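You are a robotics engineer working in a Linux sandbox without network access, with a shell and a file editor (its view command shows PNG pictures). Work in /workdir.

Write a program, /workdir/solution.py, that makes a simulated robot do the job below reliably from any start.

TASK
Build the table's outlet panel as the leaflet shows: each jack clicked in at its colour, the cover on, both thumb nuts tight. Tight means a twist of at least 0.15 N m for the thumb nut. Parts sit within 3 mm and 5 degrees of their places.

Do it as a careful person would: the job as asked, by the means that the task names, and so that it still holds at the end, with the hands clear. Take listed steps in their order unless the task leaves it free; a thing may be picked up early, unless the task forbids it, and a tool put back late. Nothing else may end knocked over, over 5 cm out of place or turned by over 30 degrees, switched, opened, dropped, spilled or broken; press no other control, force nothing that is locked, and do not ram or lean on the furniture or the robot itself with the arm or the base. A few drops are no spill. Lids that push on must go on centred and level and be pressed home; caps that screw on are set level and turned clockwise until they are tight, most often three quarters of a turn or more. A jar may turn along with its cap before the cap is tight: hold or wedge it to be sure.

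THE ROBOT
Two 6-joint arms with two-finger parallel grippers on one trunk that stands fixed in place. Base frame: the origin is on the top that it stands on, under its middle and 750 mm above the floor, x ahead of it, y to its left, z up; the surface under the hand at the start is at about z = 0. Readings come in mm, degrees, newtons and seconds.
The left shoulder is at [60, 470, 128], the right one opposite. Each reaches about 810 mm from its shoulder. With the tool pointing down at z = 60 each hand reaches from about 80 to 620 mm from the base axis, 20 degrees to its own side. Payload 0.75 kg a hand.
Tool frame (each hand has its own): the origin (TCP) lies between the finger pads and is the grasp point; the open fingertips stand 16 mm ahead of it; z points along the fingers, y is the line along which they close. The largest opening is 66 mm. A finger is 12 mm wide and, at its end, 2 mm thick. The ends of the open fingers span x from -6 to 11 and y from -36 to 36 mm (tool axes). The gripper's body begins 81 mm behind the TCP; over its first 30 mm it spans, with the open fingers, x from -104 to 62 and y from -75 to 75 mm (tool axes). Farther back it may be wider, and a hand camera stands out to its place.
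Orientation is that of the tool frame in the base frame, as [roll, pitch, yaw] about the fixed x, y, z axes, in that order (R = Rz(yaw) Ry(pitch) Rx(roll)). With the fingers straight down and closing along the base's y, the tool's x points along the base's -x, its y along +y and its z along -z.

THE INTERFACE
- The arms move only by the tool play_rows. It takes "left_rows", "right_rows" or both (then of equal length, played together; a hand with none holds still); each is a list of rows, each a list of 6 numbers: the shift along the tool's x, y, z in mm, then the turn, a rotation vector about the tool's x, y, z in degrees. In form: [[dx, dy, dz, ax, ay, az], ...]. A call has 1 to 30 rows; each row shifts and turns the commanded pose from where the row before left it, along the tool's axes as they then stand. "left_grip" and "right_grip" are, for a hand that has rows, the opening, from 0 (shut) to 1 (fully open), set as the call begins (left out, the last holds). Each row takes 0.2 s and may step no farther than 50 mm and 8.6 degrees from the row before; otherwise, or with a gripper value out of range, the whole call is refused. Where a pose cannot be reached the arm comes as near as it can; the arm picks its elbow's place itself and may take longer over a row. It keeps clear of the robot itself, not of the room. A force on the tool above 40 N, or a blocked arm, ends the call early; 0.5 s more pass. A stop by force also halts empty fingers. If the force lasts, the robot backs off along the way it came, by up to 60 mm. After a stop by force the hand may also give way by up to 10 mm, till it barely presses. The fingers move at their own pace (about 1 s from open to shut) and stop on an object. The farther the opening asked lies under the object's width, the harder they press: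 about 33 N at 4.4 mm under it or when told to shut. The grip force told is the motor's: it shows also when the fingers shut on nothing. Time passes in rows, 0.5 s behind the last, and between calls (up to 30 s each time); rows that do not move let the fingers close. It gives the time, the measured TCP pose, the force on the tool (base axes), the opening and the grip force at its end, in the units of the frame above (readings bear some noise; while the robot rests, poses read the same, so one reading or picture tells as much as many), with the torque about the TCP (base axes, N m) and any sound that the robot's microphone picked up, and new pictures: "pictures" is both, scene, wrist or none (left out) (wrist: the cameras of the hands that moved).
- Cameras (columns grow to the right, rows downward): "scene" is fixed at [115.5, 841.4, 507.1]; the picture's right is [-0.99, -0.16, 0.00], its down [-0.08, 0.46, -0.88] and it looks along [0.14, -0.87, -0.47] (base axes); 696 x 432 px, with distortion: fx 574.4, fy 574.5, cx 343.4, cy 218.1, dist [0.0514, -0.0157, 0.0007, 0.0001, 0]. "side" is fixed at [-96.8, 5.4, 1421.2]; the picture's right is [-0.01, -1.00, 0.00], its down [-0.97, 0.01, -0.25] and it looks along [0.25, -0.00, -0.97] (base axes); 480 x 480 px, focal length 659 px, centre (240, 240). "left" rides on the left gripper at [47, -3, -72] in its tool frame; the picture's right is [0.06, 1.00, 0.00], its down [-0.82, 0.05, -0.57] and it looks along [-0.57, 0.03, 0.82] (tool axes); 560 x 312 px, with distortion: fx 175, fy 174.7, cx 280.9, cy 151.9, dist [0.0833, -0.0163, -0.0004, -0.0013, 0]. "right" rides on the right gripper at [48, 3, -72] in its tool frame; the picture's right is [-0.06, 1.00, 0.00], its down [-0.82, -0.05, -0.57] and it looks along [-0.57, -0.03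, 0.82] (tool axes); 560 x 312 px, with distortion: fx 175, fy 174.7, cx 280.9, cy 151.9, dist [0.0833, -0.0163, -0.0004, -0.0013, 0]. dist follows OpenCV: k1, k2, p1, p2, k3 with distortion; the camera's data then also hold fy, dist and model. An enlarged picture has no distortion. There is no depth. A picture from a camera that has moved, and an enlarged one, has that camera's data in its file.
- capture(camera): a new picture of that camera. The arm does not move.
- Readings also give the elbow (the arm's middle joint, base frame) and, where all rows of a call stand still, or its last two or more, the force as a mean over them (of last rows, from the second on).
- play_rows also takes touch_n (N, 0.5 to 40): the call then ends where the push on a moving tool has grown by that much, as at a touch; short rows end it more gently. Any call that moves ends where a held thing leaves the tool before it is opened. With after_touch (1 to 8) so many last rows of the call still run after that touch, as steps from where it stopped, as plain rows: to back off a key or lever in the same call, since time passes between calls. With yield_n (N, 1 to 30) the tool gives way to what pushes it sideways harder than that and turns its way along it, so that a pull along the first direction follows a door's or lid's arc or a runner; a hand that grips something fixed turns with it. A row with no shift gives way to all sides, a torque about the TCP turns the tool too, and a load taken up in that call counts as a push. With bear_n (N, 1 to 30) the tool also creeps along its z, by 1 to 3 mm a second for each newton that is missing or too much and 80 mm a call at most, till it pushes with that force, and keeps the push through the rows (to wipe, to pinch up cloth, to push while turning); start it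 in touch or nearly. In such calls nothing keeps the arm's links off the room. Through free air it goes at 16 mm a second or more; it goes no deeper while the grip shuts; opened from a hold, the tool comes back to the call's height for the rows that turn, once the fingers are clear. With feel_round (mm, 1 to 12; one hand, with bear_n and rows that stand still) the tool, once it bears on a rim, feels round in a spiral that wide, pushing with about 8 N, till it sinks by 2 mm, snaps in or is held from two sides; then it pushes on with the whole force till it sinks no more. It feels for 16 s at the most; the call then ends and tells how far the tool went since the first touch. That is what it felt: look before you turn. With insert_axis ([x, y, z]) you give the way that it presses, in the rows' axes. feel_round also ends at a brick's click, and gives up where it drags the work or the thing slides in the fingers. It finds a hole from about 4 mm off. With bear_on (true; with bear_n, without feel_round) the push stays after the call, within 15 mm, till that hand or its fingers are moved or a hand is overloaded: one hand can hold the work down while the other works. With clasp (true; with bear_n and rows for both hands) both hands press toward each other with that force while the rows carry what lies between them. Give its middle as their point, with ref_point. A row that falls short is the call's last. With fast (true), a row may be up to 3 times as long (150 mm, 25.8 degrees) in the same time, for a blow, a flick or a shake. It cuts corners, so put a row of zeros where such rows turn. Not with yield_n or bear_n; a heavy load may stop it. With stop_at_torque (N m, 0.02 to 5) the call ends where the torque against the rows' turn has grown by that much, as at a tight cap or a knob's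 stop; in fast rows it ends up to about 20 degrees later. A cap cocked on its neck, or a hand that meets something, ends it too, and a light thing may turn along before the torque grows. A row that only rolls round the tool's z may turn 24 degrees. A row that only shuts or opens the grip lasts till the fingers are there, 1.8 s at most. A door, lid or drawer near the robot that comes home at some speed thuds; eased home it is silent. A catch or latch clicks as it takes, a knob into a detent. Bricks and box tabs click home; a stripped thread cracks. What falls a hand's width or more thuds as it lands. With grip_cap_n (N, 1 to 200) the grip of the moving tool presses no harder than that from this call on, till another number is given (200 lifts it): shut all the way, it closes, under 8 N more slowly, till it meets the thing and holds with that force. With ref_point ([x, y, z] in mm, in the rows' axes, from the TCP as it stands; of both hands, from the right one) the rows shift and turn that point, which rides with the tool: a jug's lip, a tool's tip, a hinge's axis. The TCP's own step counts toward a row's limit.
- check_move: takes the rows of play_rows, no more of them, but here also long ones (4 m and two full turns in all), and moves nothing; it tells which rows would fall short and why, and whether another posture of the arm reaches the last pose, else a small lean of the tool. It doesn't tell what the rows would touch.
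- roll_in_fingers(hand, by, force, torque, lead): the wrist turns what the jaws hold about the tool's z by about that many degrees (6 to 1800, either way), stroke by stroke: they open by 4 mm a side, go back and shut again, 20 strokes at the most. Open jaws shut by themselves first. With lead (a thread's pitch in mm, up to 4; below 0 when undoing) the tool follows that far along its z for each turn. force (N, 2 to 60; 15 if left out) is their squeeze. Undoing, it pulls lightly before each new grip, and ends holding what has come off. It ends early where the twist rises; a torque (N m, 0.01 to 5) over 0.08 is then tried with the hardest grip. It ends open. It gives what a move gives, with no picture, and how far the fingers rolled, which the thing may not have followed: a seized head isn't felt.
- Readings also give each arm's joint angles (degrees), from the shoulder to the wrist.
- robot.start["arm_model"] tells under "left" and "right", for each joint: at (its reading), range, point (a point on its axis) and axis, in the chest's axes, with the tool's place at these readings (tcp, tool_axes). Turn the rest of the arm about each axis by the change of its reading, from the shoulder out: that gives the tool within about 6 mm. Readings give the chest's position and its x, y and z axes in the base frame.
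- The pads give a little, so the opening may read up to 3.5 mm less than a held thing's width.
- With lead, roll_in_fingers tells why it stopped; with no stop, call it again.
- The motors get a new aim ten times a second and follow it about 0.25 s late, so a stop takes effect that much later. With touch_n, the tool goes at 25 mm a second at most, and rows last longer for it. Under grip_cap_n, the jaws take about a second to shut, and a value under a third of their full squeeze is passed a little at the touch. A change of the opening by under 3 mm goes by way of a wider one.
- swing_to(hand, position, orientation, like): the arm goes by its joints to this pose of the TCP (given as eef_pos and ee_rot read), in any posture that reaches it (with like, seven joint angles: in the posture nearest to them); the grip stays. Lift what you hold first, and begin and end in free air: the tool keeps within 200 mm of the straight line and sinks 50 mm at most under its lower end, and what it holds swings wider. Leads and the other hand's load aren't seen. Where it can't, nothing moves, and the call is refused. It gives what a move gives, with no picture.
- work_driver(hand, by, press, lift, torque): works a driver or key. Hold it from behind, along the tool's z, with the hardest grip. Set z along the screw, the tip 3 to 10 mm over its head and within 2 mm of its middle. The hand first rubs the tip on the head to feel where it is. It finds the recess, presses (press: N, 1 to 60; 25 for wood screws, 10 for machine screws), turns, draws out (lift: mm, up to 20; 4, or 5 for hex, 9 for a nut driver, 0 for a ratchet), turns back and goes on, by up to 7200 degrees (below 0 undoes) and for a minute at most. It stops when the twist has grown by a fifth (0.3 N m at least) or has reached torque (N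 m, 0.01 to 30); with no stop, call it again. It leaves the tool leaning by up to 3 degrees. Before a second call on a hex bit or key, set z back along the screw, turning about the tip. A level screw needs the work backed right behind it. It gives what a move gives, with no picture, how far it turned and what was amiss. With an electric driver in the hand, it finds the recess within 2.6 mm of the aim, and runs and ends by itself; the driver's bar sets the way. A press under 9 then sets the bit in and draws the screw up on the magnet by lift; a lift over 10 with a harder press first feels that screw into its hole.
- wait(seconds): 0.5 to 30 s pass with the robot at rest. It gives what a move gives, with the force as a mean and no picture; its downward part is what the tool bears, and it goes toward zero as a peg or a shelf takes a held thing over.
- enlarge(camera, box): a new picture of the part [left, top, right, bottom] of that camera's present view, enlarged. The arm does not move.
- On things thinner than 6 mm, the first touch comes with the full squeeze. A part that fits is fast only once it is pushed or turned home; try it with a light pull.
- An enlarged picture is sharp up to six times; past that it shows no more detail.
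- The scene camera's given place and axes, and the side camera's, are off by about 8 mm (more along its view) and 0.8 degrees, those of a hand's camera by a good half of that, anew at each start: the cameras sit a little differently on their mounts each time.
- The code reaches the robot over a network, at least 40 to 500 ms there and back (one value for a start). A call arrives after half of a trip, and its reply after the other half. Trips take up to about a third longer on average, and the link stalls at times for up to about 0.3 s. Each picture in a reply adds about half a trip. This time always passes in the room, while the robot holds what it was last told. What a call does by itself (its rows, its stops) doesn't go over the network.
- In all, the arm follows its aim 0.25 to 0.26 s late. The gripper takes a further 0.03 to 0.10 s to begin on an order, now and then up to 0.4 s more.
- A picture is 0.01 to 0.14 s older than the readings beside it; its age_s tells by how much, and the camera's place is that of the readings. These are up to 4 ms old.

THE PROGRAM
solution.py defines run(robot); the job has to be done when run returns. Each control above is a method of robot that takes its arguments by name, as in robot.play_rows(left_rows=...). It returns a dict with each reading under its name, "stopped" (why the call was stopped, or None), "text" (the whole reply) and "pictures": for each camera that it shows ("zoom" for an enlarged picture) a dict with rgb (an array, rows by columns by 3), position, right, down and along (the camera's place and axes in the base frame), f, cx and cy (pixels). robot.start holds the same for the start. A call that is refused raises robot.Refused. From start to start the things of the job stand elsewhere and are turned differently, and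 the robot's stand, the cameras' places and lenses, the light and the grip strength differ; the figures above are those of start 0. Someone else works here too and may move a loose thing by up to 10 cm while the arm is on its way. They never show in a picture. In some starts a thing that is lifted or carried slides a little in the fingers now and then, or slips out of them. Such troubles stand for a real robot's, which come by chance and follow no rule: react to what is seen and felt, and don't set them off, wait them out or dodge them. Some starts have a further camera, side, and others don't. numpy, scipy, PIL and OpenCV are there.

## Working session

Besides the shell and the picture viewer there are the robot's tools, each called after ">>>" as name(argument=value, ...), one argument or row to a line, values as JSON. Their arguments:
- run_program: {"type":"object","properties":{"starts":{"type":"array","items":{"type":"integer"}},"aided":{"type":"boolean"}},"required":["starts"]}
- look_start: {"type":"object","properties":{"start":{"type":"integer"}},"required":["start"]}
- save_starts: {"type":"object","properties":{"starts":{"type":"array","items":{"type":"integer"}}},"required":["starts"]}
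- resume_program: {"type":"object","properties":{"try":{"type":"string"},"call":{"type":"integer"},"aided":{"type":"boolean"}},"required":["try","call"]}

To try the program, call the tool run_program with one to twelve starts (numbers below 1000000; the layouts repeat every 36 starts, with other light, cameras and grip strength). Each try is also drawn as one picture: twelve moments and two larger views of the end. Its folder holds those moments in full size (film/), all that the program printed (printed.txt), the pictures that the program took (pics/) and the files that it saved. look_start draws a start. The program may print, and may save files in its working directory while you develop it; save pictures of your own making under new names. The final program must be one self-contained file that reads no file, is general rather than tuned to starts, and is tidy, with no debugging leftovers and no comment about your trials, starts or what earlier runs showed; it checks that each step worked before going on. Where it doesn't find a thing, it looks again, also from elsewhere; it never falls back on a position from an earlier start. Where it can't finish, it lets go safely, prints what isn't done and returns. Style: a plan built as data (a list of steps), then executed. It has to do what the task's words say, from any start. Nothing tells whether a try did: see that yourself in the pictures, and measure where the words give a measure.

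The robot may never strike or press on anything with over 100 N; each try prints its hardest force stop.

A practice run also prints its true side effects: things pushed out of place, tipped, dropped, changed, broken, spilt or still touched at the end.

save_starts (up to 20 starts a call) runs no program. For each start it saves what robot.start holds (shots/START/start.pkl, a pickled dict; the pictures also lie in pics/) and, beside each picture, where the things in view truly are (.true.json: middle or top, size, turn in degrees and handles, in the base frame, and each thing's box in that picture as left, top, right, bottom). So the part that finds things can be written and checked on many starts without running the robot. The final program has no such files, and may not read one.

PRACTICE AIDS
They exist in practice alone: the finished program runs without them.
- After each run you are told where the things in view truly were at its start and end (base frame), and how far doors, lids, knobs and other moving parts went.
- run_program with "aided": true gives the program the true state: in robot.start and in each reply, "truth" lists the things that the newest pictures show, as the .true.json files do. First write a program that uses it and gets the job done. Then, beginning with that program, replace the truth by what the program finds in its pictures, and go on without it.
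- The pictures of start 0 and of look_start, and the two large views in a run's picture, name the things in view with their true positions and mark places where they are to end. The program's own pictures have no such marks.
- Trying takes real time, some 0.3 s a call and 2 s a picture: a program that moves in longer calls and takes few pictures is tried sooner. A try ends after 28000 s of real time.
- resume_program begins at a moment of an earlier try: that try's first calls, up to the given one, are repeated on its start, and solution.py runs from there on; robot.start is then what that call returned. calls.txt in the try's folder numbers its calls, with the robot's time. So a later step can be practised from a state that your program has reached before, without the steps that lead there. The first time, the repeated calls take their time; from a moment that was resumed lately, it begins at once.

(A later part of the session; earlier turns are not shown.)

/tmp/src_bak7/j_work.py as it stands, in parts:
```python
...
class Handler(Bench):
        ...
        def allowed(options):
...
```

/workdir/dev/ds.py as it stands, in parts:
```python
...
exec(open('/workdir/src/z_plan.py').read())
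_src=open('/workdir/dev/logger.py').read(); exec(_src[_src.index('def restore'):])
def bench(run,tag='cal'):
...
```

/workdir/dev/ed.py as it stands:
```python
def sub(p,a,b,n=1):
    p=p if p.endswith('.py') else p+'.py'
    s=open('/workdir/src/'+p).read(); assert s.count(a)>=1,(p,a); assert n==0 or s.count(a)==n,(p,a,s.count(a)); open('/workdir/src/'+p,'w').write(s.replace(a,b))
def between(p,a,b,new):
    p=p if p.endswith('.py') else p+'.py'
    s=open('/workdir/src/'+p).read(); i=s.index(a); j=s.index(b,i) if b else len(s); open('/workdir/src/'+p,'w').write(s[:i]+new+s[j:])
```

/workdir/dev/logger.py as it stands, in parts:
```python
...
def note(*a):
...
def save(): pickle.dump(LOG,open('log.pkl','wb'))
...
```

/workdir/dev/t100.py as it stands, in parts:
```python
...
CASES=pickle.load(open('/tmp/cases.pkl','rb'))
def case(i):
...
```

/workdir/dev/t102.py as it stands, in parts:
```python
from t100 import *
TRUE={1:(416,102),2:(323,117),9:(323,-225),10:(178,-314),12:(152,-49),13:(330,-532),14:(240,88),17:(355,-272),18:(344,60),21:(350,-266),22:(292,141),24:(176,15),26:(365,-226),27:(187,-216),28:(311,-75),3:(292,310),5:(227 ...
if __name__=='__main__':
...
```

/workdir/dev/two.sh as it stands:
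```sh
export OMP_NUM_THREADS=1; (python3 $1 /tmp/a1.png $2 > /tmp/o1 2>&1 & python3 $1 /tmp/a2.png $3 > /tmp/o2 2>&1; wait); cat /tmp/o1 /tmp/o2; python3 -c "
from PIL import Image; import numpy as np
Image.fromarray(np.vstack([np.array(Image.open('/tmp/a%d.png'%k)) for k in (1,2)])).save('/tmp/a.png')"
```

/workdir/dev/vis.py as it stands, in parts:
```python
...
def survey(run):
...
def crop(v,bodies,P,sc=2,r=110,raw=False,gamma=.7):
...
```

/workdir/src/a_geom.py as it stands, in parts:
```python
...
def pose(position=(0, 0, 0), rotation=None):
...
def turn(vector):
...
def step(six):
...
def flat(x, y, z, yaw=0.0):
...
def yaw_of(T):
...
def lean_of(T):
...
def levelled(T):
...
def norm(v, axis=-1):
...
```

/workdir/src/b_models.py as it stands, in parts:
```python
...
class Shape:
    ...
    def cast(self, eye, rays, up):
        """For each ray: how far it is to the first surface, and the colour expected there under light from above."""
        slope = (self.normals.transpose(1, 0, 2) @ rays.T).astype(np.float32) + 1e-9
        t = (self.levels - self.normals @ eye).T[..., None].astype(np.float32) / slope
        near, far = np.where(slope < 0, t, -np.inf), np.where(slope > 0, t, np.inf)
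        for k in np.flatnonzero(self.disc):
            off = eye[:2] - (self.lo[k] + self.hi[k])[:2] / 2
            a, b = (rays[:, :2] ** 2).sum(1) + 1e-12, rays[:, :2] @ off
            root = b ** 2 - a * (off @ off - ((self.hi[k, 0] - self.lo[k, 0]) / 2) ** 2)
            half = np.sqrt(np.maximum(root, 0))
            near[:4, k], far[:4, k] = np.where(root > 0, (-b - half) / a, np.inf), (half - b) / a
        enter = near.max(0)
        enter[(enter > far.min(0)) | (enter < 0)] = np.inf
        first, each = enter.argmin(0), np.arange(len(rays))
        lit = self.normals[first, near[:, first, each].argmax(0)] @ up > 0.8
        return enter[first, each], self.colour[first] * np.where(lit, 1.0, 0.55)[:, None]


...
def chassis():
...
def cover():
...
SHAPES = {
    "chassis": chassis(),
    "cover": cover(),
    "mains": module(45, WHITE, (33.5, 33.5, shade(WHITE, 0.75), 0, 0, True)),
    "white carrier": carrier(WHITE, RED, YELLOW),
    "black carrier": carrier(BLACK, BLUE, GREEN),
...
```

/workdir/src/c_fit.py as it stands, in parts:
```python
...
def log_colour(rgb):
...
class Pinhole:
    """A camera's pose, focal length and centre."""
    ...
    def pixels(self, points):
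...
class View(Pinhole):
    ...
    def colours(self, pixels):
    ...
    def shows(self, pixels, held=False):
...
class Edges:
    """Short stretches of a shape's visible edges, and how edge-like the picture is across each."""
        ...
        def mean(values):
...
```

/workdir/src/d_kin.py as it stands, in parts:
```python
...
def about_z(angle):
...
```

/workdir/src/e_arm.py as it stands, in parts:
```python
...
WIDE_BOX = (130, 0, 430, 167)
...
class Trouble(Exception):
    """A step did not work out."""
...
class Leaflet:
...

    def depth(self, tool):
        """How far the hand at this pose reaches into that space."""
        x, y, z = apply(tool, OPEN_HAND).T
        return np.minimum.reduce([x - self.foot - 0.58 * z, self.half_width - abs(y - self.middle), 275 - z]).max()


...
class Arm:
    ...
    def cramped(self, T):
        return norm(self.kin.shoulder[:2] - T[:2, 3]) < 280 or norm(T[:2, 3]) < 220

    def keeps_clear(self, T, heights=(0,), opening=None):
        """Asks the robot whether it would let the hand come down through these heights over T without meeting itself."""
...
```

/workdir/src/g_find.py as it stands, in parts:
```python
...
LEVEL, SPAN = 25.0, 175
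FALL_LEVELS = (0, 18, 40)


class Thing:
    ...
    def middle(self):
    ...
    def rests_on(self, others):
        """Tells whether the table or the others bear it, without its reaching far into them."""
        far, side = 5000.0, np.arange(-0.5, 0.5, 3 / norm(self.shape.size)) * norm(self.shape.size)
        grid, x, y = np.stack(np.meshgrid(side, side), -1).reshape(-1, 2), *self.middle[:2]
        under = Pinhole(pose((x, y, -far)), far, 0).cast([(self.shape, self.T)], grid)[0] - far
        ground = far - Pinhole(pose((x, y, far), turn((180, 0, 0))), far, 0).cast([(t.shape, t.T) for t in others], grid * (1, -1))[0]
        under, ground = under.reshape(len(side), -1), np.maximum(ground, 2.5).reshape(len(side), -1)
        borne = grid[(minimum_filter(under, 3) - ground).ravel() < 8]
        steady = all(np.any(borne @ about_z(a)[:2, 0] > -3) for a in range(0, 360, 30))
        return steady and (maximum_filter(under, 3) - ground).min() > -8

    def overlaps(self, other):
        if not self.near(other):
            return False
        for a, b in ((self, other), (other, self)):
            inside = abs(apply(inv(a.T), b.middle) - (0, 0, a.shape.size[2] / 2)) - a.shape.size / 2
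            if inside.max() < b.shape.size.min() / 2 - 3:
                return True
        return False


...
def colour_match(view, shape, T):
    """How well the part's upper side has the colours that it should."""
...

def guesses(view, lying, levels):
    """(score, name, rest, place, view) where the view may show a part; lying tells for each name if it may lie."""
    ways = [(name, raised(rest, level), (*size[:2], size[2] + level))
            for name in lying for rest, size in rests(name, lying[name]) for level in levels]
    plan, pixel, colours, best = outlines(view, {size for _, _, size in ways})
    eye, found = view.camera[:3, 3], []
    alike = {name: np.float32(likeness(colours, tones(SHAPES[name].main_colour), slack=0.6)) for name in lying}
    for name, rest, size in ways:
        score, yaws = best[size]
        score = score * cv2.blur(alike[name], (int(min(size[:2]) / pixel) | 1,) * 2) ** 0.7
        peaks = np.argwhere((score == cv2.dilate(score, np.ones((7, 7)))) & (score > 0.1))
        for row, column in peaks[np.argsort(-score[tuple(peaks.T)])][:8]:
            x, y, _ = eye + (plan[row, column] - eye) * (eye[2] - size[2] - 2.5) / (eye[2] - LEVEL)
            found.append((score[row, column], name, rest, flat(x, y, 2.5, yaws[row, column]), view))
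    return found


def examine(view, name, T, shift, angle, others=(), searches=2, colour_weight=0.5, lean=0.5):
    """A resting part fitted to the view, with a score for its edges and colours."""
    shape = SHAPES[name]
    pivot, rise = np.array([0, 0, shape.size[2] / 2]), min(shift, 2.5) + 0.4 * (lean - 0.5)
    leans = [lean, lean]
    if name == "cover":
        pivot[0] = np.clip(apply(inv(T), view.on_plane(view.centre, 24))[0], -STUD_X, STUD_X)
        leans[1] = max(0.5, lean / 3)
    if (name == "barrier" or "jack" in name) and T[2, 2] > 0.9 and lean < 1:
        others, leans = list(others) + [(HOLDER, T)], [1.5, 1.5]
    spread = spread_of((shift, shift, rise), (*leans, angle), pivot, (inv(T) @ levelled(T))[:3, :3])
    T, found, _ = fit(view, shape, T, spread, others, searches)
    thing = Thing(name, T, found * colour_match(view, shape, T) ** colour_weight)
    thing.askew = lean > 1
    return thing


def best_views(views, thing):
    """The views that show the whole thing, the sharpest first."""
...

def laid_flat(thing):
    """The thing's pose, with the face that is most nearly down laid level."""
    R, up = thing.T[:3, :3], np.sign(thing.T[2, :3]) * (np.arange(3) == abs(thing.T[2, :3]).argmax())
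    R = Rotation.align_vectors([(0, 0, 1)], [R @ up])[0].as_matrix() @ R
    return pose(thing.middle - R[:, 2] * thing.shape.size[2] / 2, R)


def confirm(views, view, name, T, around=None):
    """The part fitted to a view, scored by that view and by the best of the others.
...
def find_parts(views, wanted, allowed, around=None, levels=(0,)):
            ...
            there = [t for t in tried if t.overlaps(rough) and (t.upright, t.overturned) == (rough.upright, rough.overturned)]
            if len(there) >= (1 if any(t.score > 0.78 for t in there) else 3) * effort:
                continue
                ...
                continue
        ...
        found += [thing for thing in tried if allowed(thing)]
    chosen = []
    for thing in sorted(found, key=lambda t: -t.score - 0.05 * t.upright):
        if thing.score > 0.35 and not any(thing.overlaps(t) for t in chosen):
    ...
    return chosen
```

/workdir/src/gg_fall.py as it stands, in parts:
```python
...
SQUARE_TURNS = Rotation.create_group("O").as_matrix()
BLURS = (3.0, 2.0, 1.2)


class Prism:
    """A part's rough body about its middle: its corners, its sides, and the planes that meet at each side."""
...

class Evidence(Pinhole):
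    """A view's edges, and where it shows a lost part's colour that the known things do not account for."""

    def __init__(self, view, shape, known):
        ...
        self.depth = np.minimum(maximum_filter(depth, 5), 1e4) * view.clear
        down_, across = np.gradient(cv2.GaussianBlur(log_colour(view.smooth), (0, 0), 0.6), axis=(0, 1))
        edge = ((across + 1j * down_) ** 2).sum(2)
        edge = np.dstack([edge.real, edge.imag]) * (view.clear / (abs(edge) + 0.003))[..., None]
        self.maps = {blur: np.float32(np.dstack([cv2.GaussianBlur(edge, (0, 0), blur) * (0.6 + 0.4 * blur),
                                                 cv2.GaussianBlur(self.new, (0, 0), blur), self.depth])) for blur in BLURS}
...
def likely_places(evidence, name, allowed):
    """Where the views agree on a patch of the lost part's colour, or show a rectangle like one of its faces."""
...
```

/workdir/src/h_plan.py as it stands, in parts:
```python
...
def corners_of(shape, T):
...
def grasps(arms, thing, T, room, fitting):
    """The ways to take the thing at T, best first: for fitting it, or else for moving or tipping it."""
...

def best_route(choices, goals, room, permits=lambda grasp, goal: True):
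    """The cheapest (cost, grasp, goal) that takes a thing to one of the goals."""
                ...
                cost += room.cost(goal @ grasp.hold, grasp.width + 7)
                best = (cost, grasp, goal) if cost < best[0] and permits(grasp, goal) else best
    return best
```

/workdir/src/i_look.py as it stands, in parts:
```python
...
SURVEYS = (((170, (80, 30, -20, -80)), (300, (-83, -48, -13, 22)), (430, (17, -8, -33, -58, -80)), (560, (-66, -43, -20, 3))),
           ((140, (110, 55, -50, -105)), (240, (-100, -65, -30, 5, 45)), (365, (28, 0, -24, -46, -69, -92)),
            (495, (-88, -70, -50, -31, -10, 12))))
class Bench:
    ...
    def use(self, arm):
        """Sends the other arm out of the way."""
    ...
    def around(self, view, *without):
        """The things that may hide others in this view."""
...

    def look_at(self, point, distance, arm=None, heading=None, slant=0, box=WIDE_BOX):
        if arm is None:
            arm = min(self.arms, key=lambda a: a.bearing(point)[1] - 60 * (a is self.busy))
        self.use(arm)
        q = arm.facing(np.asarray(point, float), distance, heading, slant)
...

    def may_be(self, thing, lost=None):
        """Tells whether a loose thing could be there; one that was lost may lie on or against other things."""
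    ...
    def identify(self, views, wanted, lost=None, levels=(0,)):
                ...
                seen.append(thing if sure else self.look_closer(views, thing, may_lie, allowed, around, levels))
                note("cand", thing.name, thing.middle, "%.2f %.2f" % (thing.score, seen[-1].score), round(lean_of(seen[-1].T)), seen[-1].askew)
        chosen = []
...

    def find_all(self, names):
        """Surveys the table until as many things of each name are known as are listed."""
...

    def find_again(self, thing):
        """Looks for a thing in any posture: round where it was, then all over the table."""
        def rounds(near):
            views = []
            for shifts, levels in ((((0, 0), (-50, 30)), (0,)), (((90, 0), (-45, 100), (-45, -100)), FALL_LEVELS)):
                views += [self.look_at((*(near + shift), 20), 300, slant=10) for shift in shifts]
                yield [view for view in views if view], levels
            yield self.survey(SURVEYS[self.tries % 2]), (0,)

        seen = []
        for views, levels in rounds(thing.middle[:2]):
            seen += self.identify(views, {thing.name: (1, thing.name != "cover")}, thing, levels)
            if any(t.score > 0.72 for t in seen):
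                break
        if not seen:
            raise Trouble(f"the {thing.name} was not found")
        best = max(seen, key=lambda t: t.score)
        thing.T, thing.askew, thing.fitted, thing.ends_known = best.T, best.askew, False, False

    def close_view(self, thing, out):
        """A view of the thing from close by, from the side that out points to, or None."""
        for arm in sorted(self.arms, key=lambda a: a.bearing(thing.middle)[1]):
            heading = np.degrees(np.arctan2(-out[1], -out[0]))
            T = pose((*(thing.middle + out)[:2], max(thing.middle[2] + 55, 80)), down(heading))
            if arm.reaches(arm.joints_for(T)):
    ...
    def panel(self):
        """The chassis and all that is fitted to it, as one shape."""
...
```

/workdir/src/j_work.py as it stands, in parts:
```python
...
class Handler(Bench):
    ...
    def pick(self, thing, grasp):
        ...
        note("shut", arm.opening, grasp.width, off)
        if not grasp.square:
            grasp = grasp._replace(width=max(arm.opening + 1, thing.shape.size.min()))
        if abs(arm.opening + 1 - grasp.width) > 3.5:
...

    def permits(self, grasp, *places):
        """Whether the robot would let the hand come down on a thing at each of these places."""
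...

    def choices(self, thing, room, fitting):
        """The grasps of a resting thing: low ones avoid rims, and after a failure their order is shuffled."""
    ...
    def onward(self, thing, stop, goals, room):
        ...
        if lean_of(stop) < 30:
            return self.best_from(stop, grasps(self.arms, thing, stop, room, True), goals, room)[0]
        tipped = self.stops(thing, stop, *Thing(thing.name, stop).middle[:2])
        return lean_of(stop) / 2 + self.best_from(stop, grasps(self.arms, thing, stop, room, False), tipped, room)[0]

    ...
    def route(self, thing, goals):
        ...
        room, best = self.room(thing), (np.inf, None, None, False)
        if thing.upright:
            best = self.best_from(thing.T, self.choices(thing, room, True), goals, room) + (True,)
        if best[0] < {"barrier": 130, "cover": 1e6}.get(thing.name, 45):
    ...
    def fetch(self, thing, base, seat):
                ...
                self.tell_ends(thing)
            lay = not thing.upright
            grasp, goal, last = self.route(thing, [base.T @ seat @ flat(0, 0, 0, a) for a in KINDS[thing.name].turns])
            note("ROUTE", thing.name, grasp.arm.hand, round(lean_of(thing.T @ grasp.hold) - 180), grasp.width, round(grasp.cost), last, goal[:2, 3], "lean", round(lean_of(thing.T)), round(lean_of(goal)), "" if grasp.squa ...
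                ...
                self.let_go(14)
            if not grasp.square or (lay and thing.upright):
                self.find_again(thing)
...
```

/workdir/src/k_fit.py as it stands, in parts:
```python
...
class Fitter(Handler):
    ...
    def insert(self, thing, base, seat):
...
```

View /tmp/a.png

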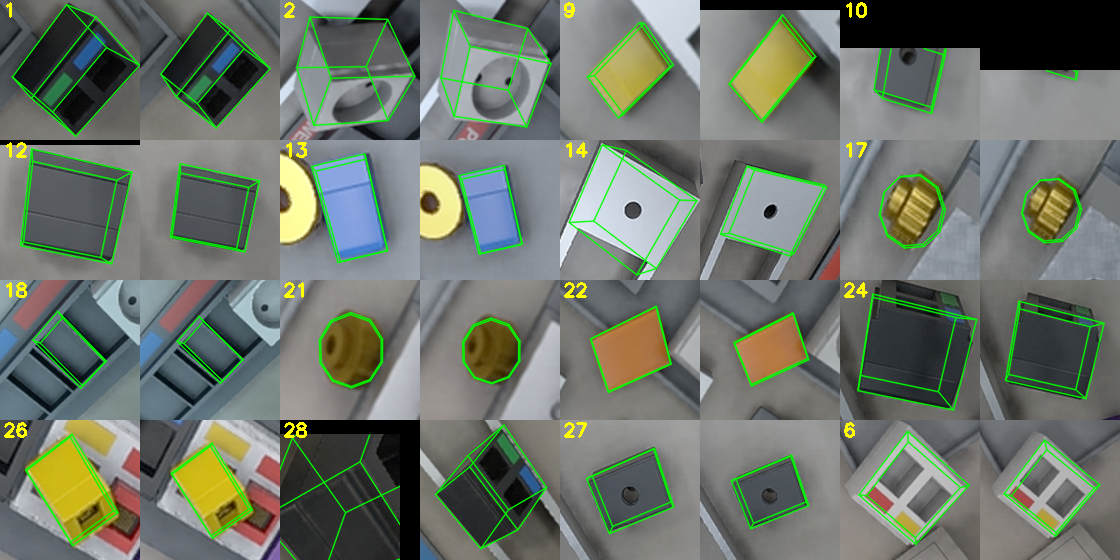

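```bash
cd /workdir/dev; python3 - <<'E'
import sys; sys.path.insert(0,'/workdir/dev')
from ed import *
# --- plain finder again
between('g_find','def laid_flat(','    chosen = []\n    for thing in sorted(found, key=lambda t: -t.score - 0.05','''def confirm(views, view, name, T, around=lambda view: (), lean=0.5):
    """The part fitted to a view, scored by that view and by the best of the others; around gives what may hide it."""
    thing = examine(view, name, T, 3, 5, around(view), 2 + (lean > 1), lean=lean)
    for other in [v for v in best_views(views, thing) if v is not view][:1 if thing.score > 0.4 else 0]:
        again = examine(other, name, thing.T, 2, 2, around(other), lean=min(lean, 3))
        worse, thing = sorted((thing, again), key=lambda t: t.score)
        thing.score += 0.3 * (worse.score - thing.score)
    return thing


def find_parts(views, wanted, allowed):
    """The likely parts on the table in the views, best first; wanted is {name: (how many, may be lying)}."""
    lying = {name: may_lie for name, (_, may_lie) in wanted.items()}
    pool = sorted((guess for view in views for guess in guesses(view, lying)), key=lambda guess: -guess[0])
    found = []
    for name, (count, may_lie) in wanted.items():
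        shape, options = SHAPES[name], []
        sure = [t for t in found if t.score > 0.7]
        for score, _, rest, place, view in (guess for guess in pool if guess[1] == name):
            rough = Thing(name, place @ rest)
            if len(options) < (200 if may_lie else 100) and allowed(rough) and not any(t.overlaps(rough) for t in sure):
                for T in (place @ flat(0, 0, 0, a) @ rest for a in (0, 90, 180, 270)):
                    options.append((Thing(name, T, score * colour_match(view, shape, T) ** 2), view))
        tried, good = [], 0
        for rough, view in sorted(options, key=lambda option: -option[0].score):
            there = [t for t in tried if t.overlaps(rough) and (t.upright, t.overturned) == (rough.upright, rough.overturned)]
            if len(there) >= (1 if any(t.score > 0.78 for t in there) else 3):
                continue
            if len(tried) >= 4 * count + 6 + 6 * may_lie or (good >= count and not any(t.overlaps(rough) for t in tried)):
                continue
            tried.append(confirm(views, view, name, rough.T))
            good += tried[-1].score > 0.78 and not there
        found += [thing for thing in tried if allowed(thing)]
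''')
sub('g_find','def guesses(view, lying, levels):','def guesses(view, lying, levels=(0,)):')
sub('g_find','FALL_LEVELS = (0, 18, 40)\n','')
sub('g_find','''    """A resting part fitted to the view, with a score for its edges and colours."""''','''    """A resting part fitted to the view, with a score for its edges and, unless it may lean, its colours."""''')
sub('g_find','''    thing = Thing(name, T, found * colour_match(view, shape, T) ** colour_weight)
''','''    thing = Thing(name, T, found * (colour_match(view, shape, T) ** colour_weight if lean < 1 else 1))
''')
between('g_find','''        """Tells whether the table or the others bear it''','    def overlaps','''        """Tells whether it neither floats above the table or the others, nor reaches far into them."""
        far, side = 5000.0, np.arange(-0.5, 0.5, 3 / norm(self.shape.size)) * norm(self.shape.size)
        grid, x, y = np.stack(np.meshgrid(side, side), -1).reshape(-1, 2), *self.middle[:2]
        under = Pinhole(pose((x, y, -far)), far, 0).cast([(self.shape, self.T)], grid)[0] - far
        ground = far - Pinhole(pose((x, y, far), turn((180, 0, 0))), far, 0).cast([(t.shape, t.T) for t in others], grid * (1, -1))[0]
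        under, ground = under.reshape(len(side), -1), np.maximum(ground, 2.5).reshape(len(side), -1)
        return (minimum_filter(under, 3) - ground).min() < 10 and (maximum_filter(under, 3) - ground).min() > -8

''')
sub('gg_fall','BLURS = (3.0, 2.0, 1.2)\n','''AXIS_TURNS = [Rotation.align_vectors([axis], [(0, 0, 1)])[0].as_matrix() for axis in product((-1, 0, 1), repeat=3) if any(axis)]
FALL_LEVELS = (0, 18, 40)
BLURS = (3.0, 2.0, 1.2)
''')
between('gg_fall','        down_, across = np.gradient','        self.maps = ','''        by_row, by_column = np.gradient(cv2.GaussianBlur(log_colour(view.smooth), (0, 0), 0.6), axis=(0, 1))
        edge = ((by_column + 1j * by_row) ** 2).sum(2)
        familiar = np.clip((edge * known_edges(view, known).conj()).real / (abs(edge) + 1e-9), 0, 1)
        edge = np.dstack([edge.real, edge.imag]) * (view.clear * (1 - 0.6 * familiar) / (abs(edge) + 0.003))[..., None]
''')
sub('gg_fall','class Evidence(Pinhole):\n    """A view\'s edges, and where it shows a lost part\'s colour that the known things do not account for."""','''def known_edges(view, known):
    """Where the view should show edges of the known things, as complex numbers at twice their normals' angles."""
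    image = np.zeros(view.clear.shape + (2,), np.float32)
    for k, (shape, T) in enumerate(known):
        edges = Edges(view, shape, T, known[:k] + known[k + 1:], 1)
        for uv, (x, y) in zip(edges.uv, edges.normal) if edges.count else ():
            cv2.line(image, *(np.int32(np.round(uv + (s * y, -s * x))).tolist() for s in (-5, 5)), (x * x - y * y, 2 * x * y), 4)
    return image[..., 0] + 1j * image[..., 1]


class Evidence(Pinhole):
    """The edges in a view, and the lost part's colour there, as far as the known things do not account for them."""''')
open('/workdir/src/gg_fall.py','a').write('''

def as_it_lies(views, name, body, around):
    """The part that fills the prism at this pose, turned the way that shows its edges best."""
    shape = SHAPES[name]
    turns = AXIS_TURNS if name == "nut" else [R for R in SQUARE_TURNS if abs(abs(R @ shape.size) - shape.size).max() < 6]
    starts = [body @ pose(rotation=R) @ pose((0, 0, Prism(name).size[2] / 2 - shape.size[2])) for R in turns]
    thing = max((confirm(views, views[0], name, T, around, 10 if name == "nut" else 4) for T in starts), key=lambda t: t.score)
    if name == "nut":
        thing.T = thing.T @ flat(0, 0, 0, np.degrees(np.arctan2(-thing.T[2, 0], thing.T[2, 1])))
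    return thing


def fallen_covers(views, near, around):
    """The cover fitted to the views from many poses about this one, on the table or on the panel."""
    starts = [near @ step((0, aside, level, roll, 0, 0)) for aside in range(-60, 61, 15) for level in (12, 36) for roll in (-28, 0, 28)]
    rough = [examine(views[0], "cover", T, 5, 3, around(views[0]), 3, lean=10) for T in starts]
    return [confirm(views, view, "cover", thing.T, around, 3) for thing in sorted(rough, key=lambda t: -t.score)[:5]
            for view in best_views(views, thing)[:1]]
''')
E
sed -i 's/^TRUE={/TRUE={/; s/14:(240,88)/14:(30,45)/' t102.py; bash two.sh t102.py "1 2 9 10 12 13 14 17" "18 21 22 24 26 28 27 6"; python3 sh.py 026_start6 raw 231 233 235 237
```

```text
1 black car t5 #2 1.01 T z23 l12 | #0 1.00 T z22 l7 | #4 0.65 [351  88  24] l9 X | #6 0.65 [351  88  25] l9 X | #8 0.63 [351  89  27] l9 X
2 mains t5 #0 0.72 [335 113  28] l14 X | #8 0.71 T z29 l14 X | #2 0.51 [371 -68  34] l10 | #4 0.34 [283 156  23] l14 X | #3 0.34 [325  55  29] l22
9 yellow ja t3 #7 1.45 T z9 l1 | #0 1.45 T z11 l2 | #4 1.45 T z11 l3 | #5 1.41 T z14 l4 | #6 1.32 T z13 l4
10 end block t6 #2 0.88 T z21 l4 | #5 0.51 [ 387 -172   28] l26 X | #1 0.51 [ 296 -318   17] l10 | #6 0.50 [ 392 -171   28] l23 X | #0 0.49 [ 283 -198   26] l23
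12 black car t6 #4 1.03 T z21 l6 | #5 1.02 T z22 l1 | #0 1.00 T z20 l4 | #3 0.53 [330  -2  30] l20 X | #7 0.53 [325  -4  35] l25 X
13 blue jack t6 #0 1.22 T z15 l8 | #4 1.22 T z15 l9 | #5 1.20 T z18 l10 | #7 1.17 T z19 l0 | #6 1.15 T z26 l7 X
14 blank t5 #1 0.55 [234 154  25] l23 | #2 0.44 [276 -10  28] l33 X | #0 0.42 [195 -50  23] l34 | #7 0.35 [246  96  16] l6 X | #8 0.35 [246  96  18] l6 X
17 nut t12 #4 0.61 T z11 l9 X | #0 0.61 T z8 l9 X | #7 0.61 T z11 l8 X | #5 0.61 T z9 l7 X | #8 0.61 T z11 l9 X
18 charger t6 #1 0.75 T z23 l17 | #4 0.73 [395   4  25] l25 X | #6 0.71 [394   5  30] l26 | #8 0.68 [389  10  43] l22 | #0 0.65 [ 292 -176   30] l41 X
21 nut t13 #0 0.82 T z15 l8 | #6 0.77 T z10 l11 | #5 0.77 T z13 l8 | #4 0.76 T z13 l8 | #8 0.75 T z17 l9
22 barrier t6 #5 1.51 T z13 l4 | #0 1.51 T z15 l5 | #4 1.51 T z13 l5 | #7 1.51 T z13 l5 | #6 1.51 T z15 l6
24 black car t7 #4 1.24 T z24 l15 | #0 1.23 T z25 l15 | #8 0.58 [329   7  38] l48 X | #1 0.53 [338 -79  37] l24 X | #2 0.49 [338  -9  33] l21 X
26 yellow ja t7 #0 1.12 T z57 l13 | #8 1.12 T z57 l14 | #7 1.07 T z56 l16 | #6 1.06 T z62 l17 | #4 0.98 T z55 l40
28 black car t8 #0 0.85 T z30 l43 | #1 0.82 [ 447 -265   44] l29 X | #4 0.57 [ 408 -132   33] l11 | #6 0.57 [ 408 -133   33] l11 | #2 0.57 [ 408 -132   32] l11
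27 end block t6 #6 1.28 T z16 l8 | #0 1.28 T z16 l8 | #4 1.27 T z17 l9 | #8 1.23 T z22 l10 | #7 0.60 [ 306 -246   72] l26 X
6 white car t6 #8 0.95 T z29 l21 | #6 0.94 T z31 l21 | #1 0.87 T z34 l7 | #7 0.82 T z33 l16 | #3 0.52 [383 103  25] l22 X
```

View /tmp/a.png

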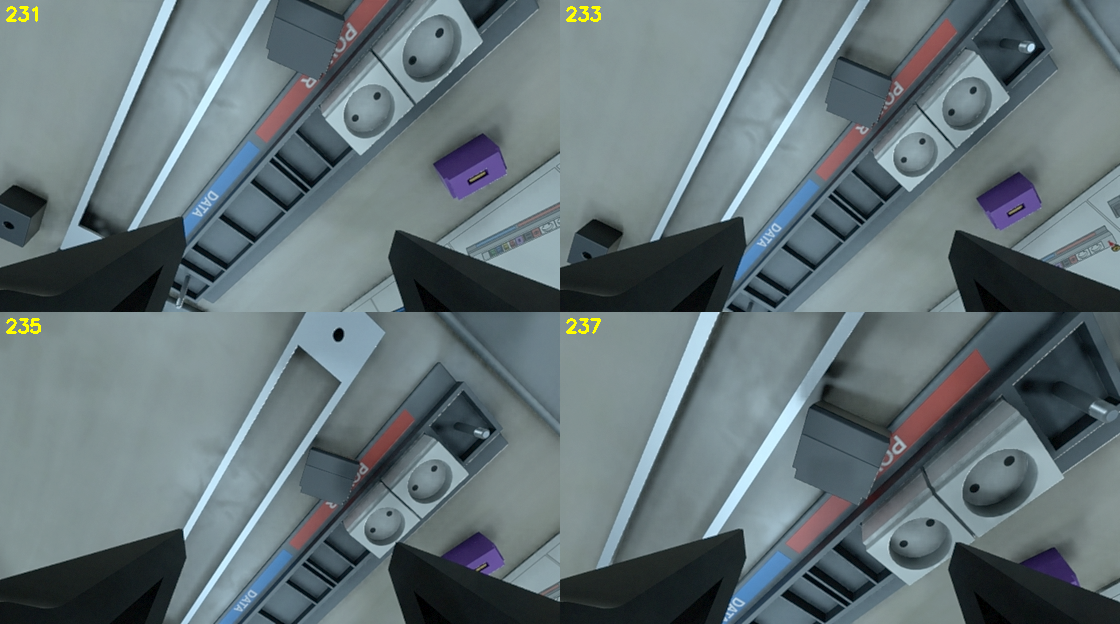

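```bash
cd /workdir/dev; python3 - <<'E'
import sys; sys.path.insert(0,'/workdir/dev')
from ed import *
between('i_look','    def may_be(self','    def find_all(','''    def in_reach(self, point):
        return 95 < min(arm.bearing(point)[1] for arm in self.arms) < 680 and point[0] > -60 and point[1] < 520

    def may_be(self, thing, lost=None):
        """Tells whether a loose thing could be there; one that is askew may lie on the panel or the cover."""
        known = [t for t in self.things + [self.chassis] if t is not lost and t.near(thing)]
        bearing = [t for t in known if thing.askew and (t.fitted or t.shape.size[0] > 100)]
        if not self.in_reach(thing.middle) or any(thing.overlaps(t) for t in known if t not in bearing):
            return False
        return thing.rests_on(bearing) if thing.askew else -8 < corners_of(thing.shape, thing.T)[:, 2].min() < 15

    def look_closer(self, thing, may_lie, allowed):
        """The thing as a closer view shows it."""
        view = self.look_at(thing.middle, 200, slant=20) if thing.name != "cover" else None
        if view is None:
            return thing
        anew = find_parts([view], {thing.name: (1, may_lie)}, lambda t: thing.overlaps(t) and allowed(t))
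        return max([examine(view, thing.name, thing.T, 3, 4)] + anew[:1], key=lambda t: t.score + 0.05 * t.upright)

    def identify(self, views, wanted, lost=None):
        """The wanted things that the views show on the table, with a closer look at the doubtful."""
        allowed, seen = lambda t: self.may_be(t, lost), []
        for thing in find_parts(views, wanted, allowed):
            (count, may_lie), alike = wanted[thing.name], [t for t in seen if t.name == thing.name]
            enough = sum(t.score > max(0.62, min(thing.score + 0.15, 0.74)) for t in alike) >= count
            if not enough and len(alike) < count + 2:
                seen.append(thing if thing.score > 0.74 and thing.upright else self.look_closer(thing, may_lie, allowed))
                note("cand", thing.name, thing.middle, "%.2f %.2f" % (thing.score, seen[-1].score), round(lean_of(seen[-1].T)))
        chosen = []
        for thing in sorted(seen, key=lambda t: -t.score):
            if (thing.score > max(0.62 - 0.03 * self.tries, 0.5) and not any(thing.overlaps(t) for t in chosen)
                    and sum(t.name == thing.name for t in chosen) < wanted[thing.name][0]):
                chosen.append(thing)
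        return chosen

    def identify_fallen(self, views, lost):
        """The lost thing, turned any way, at the likeliest places in the views, each looked at from three sides."""
        def around(view):
            return self.around(view, lost)

        def evidence(views):
            return [Evidence(view, lost.shape, around(view)) for view in views]

        if lost.name == "cover":
            return [cover for cover in fallen_covers(views, levelled(lost.T), around) if self.may_be(cover, lost)]
        prism, far, seen = Prism(lost.name), evidence(views), []
        places = likely_places(far, lost.name, lambda point: self.in_reach(point) and self.leaflet.clear_of(point))
        for rough, body in sorted((tumble(far, prism, place) for place in places), key=lambda result: -result[0]):
            near = body[:3, 3]
            if rough < 0.4 or len(seen) == 3 or any(t.score > 0.75 or norm(t.middle - near) < prism.size.mean() for t in seen):
                continue
            arm = self.nearest_arm(near)
            aside = 65 * about_z(arm.bearing(near)[0])[:, 1]
            close = [self.look_at(near + side * aside, 200, arm, slant=20 * (side == 0)) for side in (0, -1, 1)]
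            close = [view for view in close if view] or views
            score, body = tumble(evidence(close), prism, near)
            seen.append(as_it_lies(close, lost.name, body, around))
            note("fallen", lost.name, seen[-1].middle, "%.2f %.2f %.2f" % (rough, score, seen[-1].score), round(lean_of(seen[-1].T)), self.may_be(seen[-1], lost))
            seen[-1].score = np.sqrt(np.clip(score, 0, 1) * seen[-1].score) * (1 if self.may_be(seen[-1], lost) else 0.8)
        return seen

''')
between('i_look','    def find_again(self','    def close_view(','''    def find_again(self, thing):
        """Looks for a thing: on the table round where it was, there in any posture, then all over the table."""
        def look_round(*shifts):
            views = [self.look_at((*(thing.middle[:2] + shift), 20), 300, slant=10) for shift in shifts]
            return [view for view in views if view]

        def rounds():
            near = look_round((0, 0), (-50, 30))
            yield self.identify(near, wanted, thing) if near else []
            wider = look_round((80, 0), (-40, 100), (-40, -100))
            yield self.identify(near + wider, wanted, thing) if wider else []
            yield self.identify_fallen(near + wider, thing) if near + wider else []
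            yield self.identify(self.survey(SURVEYS[self.tries % 2]), wanted, thing)

        wanted, best = {thing.name: (1, thing.name != "cover")}, Thing(thing.name, thing.T)
        for seen, enough in zip(rounds(), (0.76, 0.74, 0.66, 0)):
            best = max([best] + seen, key=lambda t: t.score)
            if best.score > enough:
                break
        if best.score < 0.5:
            raise Trouble(f"the {thing.name} was not found")
        thing.T, thing.askew, thing.fitted, thing.ends_known = best.T, best.askew, False, best.askew

''')
sub('i_look','''    def look_at(self, point, distance, arm=None, heading=None, slant=0, box=WIDE_BOX):
        if arm is None:
            arm = min(self.arms, key=lambda a: a.bearing(point)[1] - 60 * (a is self.busy))
        self.use(arm)''','''    def nearest_arm(self, point):
        return min(self.arms, key=lambda arm: arm.bearing(point)[1] - 60 * (arm is self.busy))

    def look_at(self, point, distance, arm=None, heading=None, slant=0, box=WIDE_BOX):
        arm = arm or self.nearest_arm(point)
        self.use(arm)''')
sub('e_arm','''    def depth(self, tool):
        """How far the hand''','''    def clear_of(self, point):
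        return point[0] < self.foot + 20 or abs(point[1] - self.middle) > self.half_width - 80

    def depth(self, tool):
        """How far the hand''')
sub('e_arm','norm(T[:2, 3]) < 220','norm(T[:2, 3]) < 145')
# --- handling
sub('j_work','''        if not grasp.square:
            grasp = grasp._replace(width''','''        if thing.askew or not grasp.square:
            grasp = grasp._replace(width''')
between('j_work','    def permits(self','    def choices(','''    def permits(self, grasp, place):
        """Whether the robot would let the hand come down on a thing at this place."""
        T = place @ grasp.hold
        question = (grasp.arm, T.round(1).tobytes(), round(grasp.opening))
        if grasp.arm.cramped(T) and question not in self.asked:
            self.use(grasp.arm)
            self.asked[question] = grasp.arm.keeps_clear(T, (80, 55, 30, -2), grasp.opening)
        return self.asked.get(question, True)

    def best_from(self, T, choices, goals, room):
        return best_route(choices, goals, room, lambda grasp: self.permits(grasp, T))

''')
sub('h_plan','permits=lambda grasp, goal: True','permits=lambda grasp: True')
sub('h_plan','permits(grasp, goal)','permits(grasp)')
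sub('j_work','return self.best_from(stop, grasps(self.arms, thing, stop, room, True), goals, room)[0]','return best_route(grasps(self.arms, thing, stop, room, True), goals, room)[0]')
sub('j_work','self.best_from(stop, grasps(self.arms, thing, stop, room, False), tipped, room)[0]','best_route(grasps(self.arms, thing, stop, room, False), tipped, room)[0]')
sub('j_work','''        if thing.upright:
            best = self.best_from''','''        if thing.upright and (thing.name == "cover" or not thing.askew):
            best = self.best_from''')
sub('j_work','            lay = not thing.upright\n','            lay = thing.askew or not thing.upright\n')
sub('j_work','            if not grasp.square or (lay and thing.upright):','            if not grasp.square or was_askew or (lay and thing.upright):')
sub('j_work','            lay = thing.askew or not thing.upright\n','            lay, was_askew = not thing.upright, thing.askew\n')
E
cat > t103.py <<'E'
from t100 import *
from t102 import TRUE
rows=[]
for i in map(int,sys.argv[2:]):
    b,lost,V,W=case(i); t0=time.time(); sh=lost.shape; ar=lambda v:b.around(v,lost)
    if lost.name=='cover':
        run,n,tag,name,frm,at,far,near=CASES[i]; F=fallen_covers(V,flat(*at[:2],0,yaw_of(b.chassis.T)),ar); t=max(F,key=lambda t:t.score); s=0; U=V
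        print([(round(float(t.score),2),t.middle.round().tolist(),round(lean_of(t.T))) for t in F])
    else:
        pr=Prism(lost.name); W=[w for w in W if w.shows(w.pixels(np.r_[TRUE[i],20][None]))[0]]
        U=W+best_views(V,Thing(lost.name,flat(*TRUE[i],0)))[:3]
        E=[Evidence(v,sh,ar(v)) for v in U]; s,T=max((tumble(E,pr,np.r_[TRUE[i],z]*1.0) for z in (15,35,55)),key=lambda r:r[0]); t0=time.time()
        t=as_it_lies(U,lost.name,T,ar)
    print(i,lost.name,'t%.0f'%(time.time()-t0),'%.2f %.2f'%(s,t.score),t.middle.round(),round(lean_of(t.T)),b.may_be(t,lost),flush=True)
    ims=[crop(v,[(sh,t.T)],t.middle,sc=2 if 'jack' in lost.name or lost.name=='nut' else .5 if lost.name=='cover' else 1.1,r=70) for v in (U+U)[:2]]
    ims=np.ascontiguousarray(np.hstack(ims)); cv2.putText(ims,str(i),(3,16),0,.6,(255,255,0),2); rows.append(ims)
while len(rows)%4: rows.append(rows[0]*0)
Image.fromarray(np.vstack([np.hstack(rows[i:i+4]) for i in range(0,len(rows),4)])).save(sys.argv[1])
E
bash two.sh t103.py "1 2 17 18 16 6" "21 22 24 26 28 9 29"
```

```text
1 black carrier t14 1.00 0.95 [416. 102.  21.] 14 True
2 mains t7 0.72 0.58 [338. 115.  26.] 77 False
17 nut t6 0.73 0.88 [ 352. -264.    5.] 102 False
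18 charger t4 0.87 0.91 [346.  59.  15.] 89 True
[(0.74, [376.0, -77.0, -13.0], 15), (0.96, [361.0, -76.0, 41.0], 22), (0.96, [361.0, -76.0, 41.0], 22), (0.96, [361.0, -76.0, 41.0], 22), (0.96, [361.0, -76.0, 41.0], 22)]
16 cover t25 0.00 0.96 [361. -76.  41.] 22 True
6 white carrier t5 0.95 0.77 [504. 216.  30.] 90 True
21 nut t11 0.84 0.72 [ 350. -262.   13.] 42 True
22 barrier t3 1.44 0.90 [292. 140.  15.] 94 True
24 black carrier t9 1.26 0.81 [177.  17.  23.] 81 True
26 yellow jack t3 1.12 0.71 [ 364. -226.   60.] 101 True
28 black carrier t7 0.92 0.98 [313. -76.  26.] 44 True
9 yellow jack t3 1.44 0.73 [ 326. -224.    2.] 91 True
[(0.83, [350.0, -81.0, 17.0], 22), (0.75, [305.0, -81.0, 29.0], 6), (0.69, [306.0, -81.0, 5.0], 3), (0.74, [307.0, -83.0, 1.0], 6), (0.76, [330.0, -80.0, 24.0], 3)]
29 cover t28 0.00 0.83 [350. -81.  17.] 22 False
```

View /tmp/a.png

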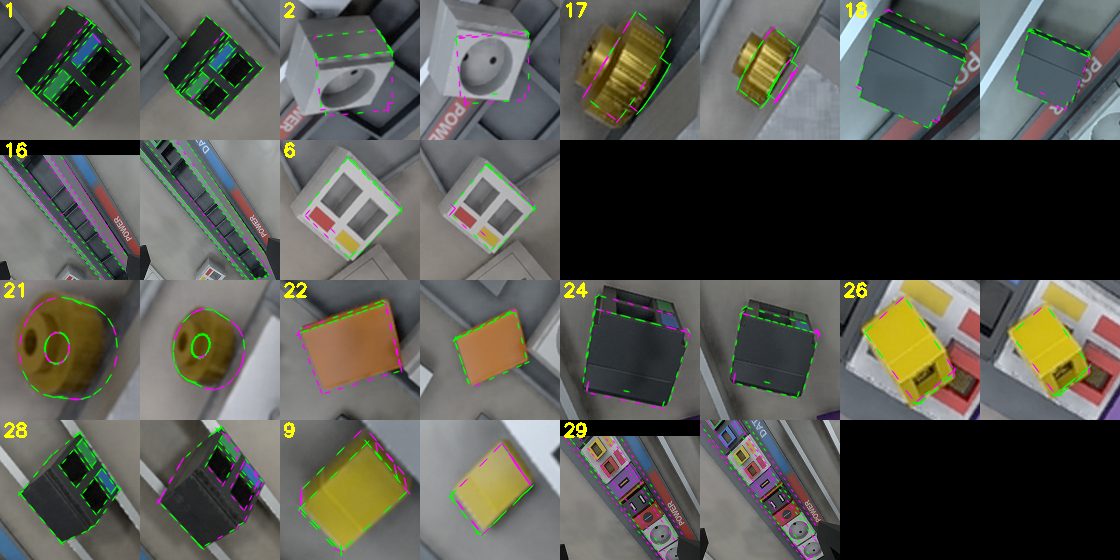

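```bash
cd /workdir/dev; python3 - <<'E'
import sys; sys.path.insert(0,'/workdir/dev')
from ed import *
sub('b_models','@ up > 0.8','@ up > 0.95 * abs(up).max()')
sub('g_find','''with a score for its edges and, unless it may lean, its colours."""''','''with a score for its edges and colours."""''')
sub('g_find','''    thing = Thing(name, T, found * (colour_match(view, shape, T) ** colour_weight if lean < 1 else 1))
''','''    if lean > 1:
        colour_weight *= 0 if name in ("nut", "cover") else 0.5
    thing = Thing(name, T, found * colour_match(view, shape, T) ** colour_weight)
''')
E
for s in 12 17 14 16 10 6; do echo $s; grep -E " (down end|ROUTE end|SEATED end|down cover|SEATED cover)" ../runs/027_start$s/notes.txt | sed 's/np.float32//g; s/end block //' | cut -d' ' -f1,3- | cut -c1-110; done
```

```text
12
828 ROUTE right 0 29.8 2 False [170.   0.] lean 0 0 
851 ROUTE right 0 41.8 2 True [ 403.2 -230.2] lean 0 0 
875 down [0. 0.] [-0.1 -0.  -0.1 -0.1 -0.  -0. ] [0.0, 0.1, 9.9] True
879 SEATED [ 0.  -0.1  0.7  0.   0.3  0.1]
887 ROUTE right 0 29.8 2 False [170.   0.] lean 0 0 
911 ROUTE left 0 41.8 2 True [404.6 106.4] lean 0 0 
931 down [0. 0.] [-0.4  1.2 33.2  0.5 -0.3 -0.2] [-2.5, 4.4, 26.9] None
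948 down [0. 0.] [-0.2  0.9  8.4  0.1 -0.1  0.2] [3.9, -4.2, 13.0] False
961 down [ 0.  -0.2] [ 0.8  0.4  8.5  0.2 -0.   0. ] [2.0, -3.9, 14.4] False
982 down [-0.2 -0.2] [-1.1  0.9  8.8  0.  -0.1  0.5] [-0.2, -0.5, 14.8] False
996 down [-0.2 -0.2] [ 0.5  1.2 33.1  0.6 -0.4  0.1] [-1.4, 3.3, 23.9] None
1013 down [-0.2 -0.2] [-1.3  0.5  9.   0.4 -0.1 -0. ] [5.5, -4.0, 14.1] False
1028 down [ 0.  -0.2] [ 0.4  0.   8.1 -0.  -0.1  0.1] [0.4, -1.1, 10.8] False
1042 down [-0.4 -0.2] [-0.4  0.1 -0.1  0.1 -0.2 -0. ] [1.9, -0.6, 7.3] True
1046 SEATED [-0.3  0.   0.2  0.  -0.1 -0.2]
1073 down cover [0. 0.] [ 1.1 -0.4 11.7 -0.3 -0.   0.1] [5.0, 5.1, 11.6] False
1091 down cover [-0.2  0. ] [ 0.9 -1.8 19.3 -0.4 -0.8  0.1] [9.2, 11.2, 13.2] False
1107 down cover [-0.2  0. ] [-0.6 -0.1 -0.4 -0.4 -0.1 -0.1] [1.6, 3.3, 4.6] True
1111 SEATED cover [-0.   0.5  0.5  0.2  0.2  0. ]
17
720 ROUTE right -20 41.8 34 False [190.   0.] lean 0 0 
739 ROUTE right 0 41.8 2 True [ 395.  -182.2] lean 0 0 
770 down [0. 0.] [-0.2  0.4  8.4  0.2  0.1 -0.3] [1.8, 2.5, 13.2] False
787 down [ 0.2 -0.2] [-0.7  0.1  8.5  0.4  0.2 -0.2] [0.5, 2.2, 13.0] False
802 down [ 0.4 -0.2] [-1.8  0.3 11.9  0.5  0.3 -0.1] [-0.5, -0.1, 14.7] False
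819 down [ 0.6 -0.2] [-2.1 -0.3  9.7  0.2  0.2 -0. ] [-0.2, 1.6, 13.8] False
836 down [ 0.6 -0.2] [-0.2 -0.3  9.4  0.2  0.4  0.1] [-6.4, -3.1, 11.7] False
860 down [0.8 0. ] [-2.5  0.   5.5  0.2  0.5 -0. ] [-2.4, 0.2, 17.3] False
884 down [0.8 0. ] [-1.3 -0.4 18.   0.2  0.   0.4] [1.1, 3.1, 5.8] None
910 down [0.8 0. ] [-0.8 -0.3 16.5 -0.1  0.  -0.1] [0.8, 2.6, 4.5] None
930 ROUTE right 0 41.8 1 True [ 394.7 -182.4] lean 0 0 
951 down [0.  0.2] [-0.4  0.8  8.8  0.4 -0.  -0.2] [3.3, 2.1, 14.0] False
966 down [0.2 0. ] [-0.4  0.   8.6 -0.1  0.1  0.1] [0.8, 1.0, 15.6] False
979 down [0.6 0.2] [ 0.5  0.6  7.8  0.2  0.1 -0. ] [-0.4, 0.7, 11.2] False
992 down [ 0.6 -0.2] [-0.  -0.1  8.6 -0.2  0.1 -0. ] [0.0, 0.9, 13.6] False
1005 down [1. 0.] [ 0.6  0.7  8.5  0.2  0.2 -0.2] [-0.2, 0.3, 13.2] False
1021 down [ 1.  -0.2] [ 0.9  0.1 -1.   0.2  0.3 -0.1] [0.4, 0.5, 10.2] True
1025 SEATED [ 0.8  0.3 -0.2  0.1  0.3  0.6]
1049 ROUTE right -20 41.8 9 False [190.   0.] lean 0 0 
1071 ROUTE left 0 41.8 2 True [383.1 154.9] lean 0 0 
1098 down [0. 0.] [ 0.3  0.5  8.9  0.3 -0.2  0.6] [0.2, -0.7, 14.6] False
1115 down [-0.2 -0.2] [ 0.8  0.3  8.6  0.3 -0.3  0.1] [1.0, -1.8, 12.7] False
1128 down [-0.4 -0.2] [ 0.8 -0.1  8.3 -0.  -0.   0. ] [0.3, -1.3, 11.0] False
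1143 down [-0.6  0. ] [ 0.5 -0.2  8.3  0.2 -0.3 -0.1] [-1.4, 1.1, 10.9] False
1158 down [-0.6  0. ] [-0.3  0.6  8.3  0.4  0.1 -0.3] [0.7, -2.4, 12.7] False
1177 down [-0.8 -0.2] [ 0.5 -0.7  8.3  0.  -0.2  0.1] [1.0, -2.3, 14.7] False
1196 down [-0.8 -0.2] [ 0.1 -0.7  8.5  0.2 -0.4 -0.4] [2.9, -3.5, 14.1] False
1215 down [-0.8 -0.2] [ 0.2  0.7  8.1  0.2 -0.3  0. ] [-1.6, 0.2, 12.8] False
1236 ROUTE left 0 41.8 2 True [380.1 153.7] lean 0 0 
1261 down [ 0.  -0.4] [ 0.5 -1.2 24.1  0.  -0.3  0.2] [0.7, -0.2, 4.3] None
1275 down [ 0.  -0.4] [-0.3  0.2  0.3  0.2 -0.2  0.2] [1.3, -0.1, 10.9] True
1279 SEATED [-0.   0.1  0.5 -0.  -0.2  0.1]
1305 down cover [0. 0.] [-0.6  0.3  1.3  0.2  0.5  0.1] [0.0, 1.0, 6.9] True
1309 SEATED cover [-0.   0.   1.   0.1  0.2  0.1]
14
731 ROUTE right 0 41.8 2 True [ 353.2 -241.8] lean 0 0 
1109 ROUTE right -39 41.8 22 False [162.  -73.9] lean 179 90 
1141 ROUTE left -30 41.8 15 False [170.  20.] lean 90 0 
1174 ROUTE left 0 41.8 3 True [355.4  94.9] lean 0 0 
1197 down [0. 0.] [-0.1  0.8  8.1  0.4 -0.1  0.1] [0.6, -0.9, 11.9] False
1212 down [ 0.  -0.2] [ 0.6  0.8  8.5 -0.  -0.1  0.3] [-0.7, -1.7, 13.0] False
1227 down [ 0.  -0.2] [ 1.6 -0.8  8.5 -0.1 -0.3 -0.1] [3.5, -3.7, 15.0] False
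16
716 ROUTE right 0 41.8 2 True [ 401.4 -193. ] lean 0 0 
740 down [0. 0.] [-0.3  1.4  8.2  0.6  0.1  0.1] [0.8, 1.1, 14.6] False
766 down [0. 0.] [-0.3  0.2 -0.6 -0.  -0.  -0. ] [-0.3, 0.2, 10.9] True
770 SEATED [-0.2  0.3 -0.1 -0.1  0.3  0.2]
802 ROUTE right 0 41.8 3 False [150.   0.] lean 0 0 
824 ROUTE left 0 41.8 2 True [403.2 143.7] lean 0 0 
849 down [0. 0.] [ 0.9  0.8  9.6 -0.1 -0.1 -0. ] [0.7, 0.5, 16.5] False
866 down [-0.2  0. ] [-0.2  1.5  9.3  0.2 -0.3  0.1] [1.2, 0.2, 12.3] False
883 down [-0.2  0. ] [-0.4  1.3  9.1  0.4 -0.1 -0.1] [0.4, -0.7, 15.4] False
907 down [ 0.  -0.2] [0.  0.3 0.1 0.1 0.  0. ] [1.6, -0.9, 9.3] True
911 SEATED [ 0.2  0.3  0.2 -0.  -0.1 -0.3]
939 down cover [0. 0.] [ 1.1 -0.4  1.6 -0.1 -0.2  0. ] [1.7, -0.2, 8.9] True
943 SEATED cover [-0.  -0.5  0.6 -0.3  0.1 -0. ]
10
720 ROUTE right -5 41.8 4 True [ 381.2 -187.4] lean 0 0 
748 down [0. 0.] [-0.6  0.4  8.9  0.4  0.2 -0.2] [0.4, -0.1, 16.3] False
772 down [0.4 0. ] [ 0.3  0.2  1.9  0.3  0.2 -0.3] [2.2, 3.0, 16.0] True
776 SEATED [ 0.5 -0.4  0.7  0.   0.3 -0.1]
804 ROUTE right 0 41.8 2 False [150.   0.] lean 0 0 
825 ROUTE left 0 41.8 2 True [375.3 150.1] lean 0 0 
853 down [0. 0.] [ 0.5  0.5  0.5 -0.   0.2  0.2] [-0.5, 0.5, 12.4] True
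857 SEATED [ 0.6  0.3  0.2  0.   0.  -0.3]
893 down cover [0. 0.] [-0.4  1.   2.7  0.7  0.1  0.1] [6.7, 8.6, 12.9] True
897 SEATED cover [-0.   0.5  0.8  0.1  0.1 -0. ]
6
774 ROUTE right 0 41.8 2 True [ 381.9 -188.2] lean 0 0 
794 down [0. 0.] [-0.8  0.8 10.7  0.3  0.6  0.1] [0.7, -0.3, 17.7] False
810 down [0.2 0. ] [-0.1  0.6  2.   0.2  0.2 -0.1] [0.8, 0.5, 13.8] True
814 SEATED [0.  0.4 0.6 0.  0.4 0. ]
818 ROUTE right 0 41.8 2 False [170.   0.] lean 0 0 
839 ROUTE left 0 41.8 2 True [409.8 148.1] lean 0 0 
865 down [0. 0.] [ 0.8  0.9  0.2  0.2 -0.1  0.2] [-0.8, 0.5, 9.4] True
869 SEATED [ 0.1  0.4  0.5  0.  -0.   0.1]
897 down cover [0. 0.] [-1.   0.7 20.8  0.1  0.6  0.2] [5.0, 6.6, 11.7] False
914 down cover [0.2 0. ] [-0.   0.8 15.   0.2  0.7 -0. ] [4.7, 2.3, 13.6] False
930 down cover [ 0.2 -0.2] [ 0.1  0.3  1.1 -0.1  0.5  0.3] [7.4, 8.6, 12.1] True
934 SEATED cover [ 0.1 -0.3 -2.3 -0.1 -0.7  0.2]
```

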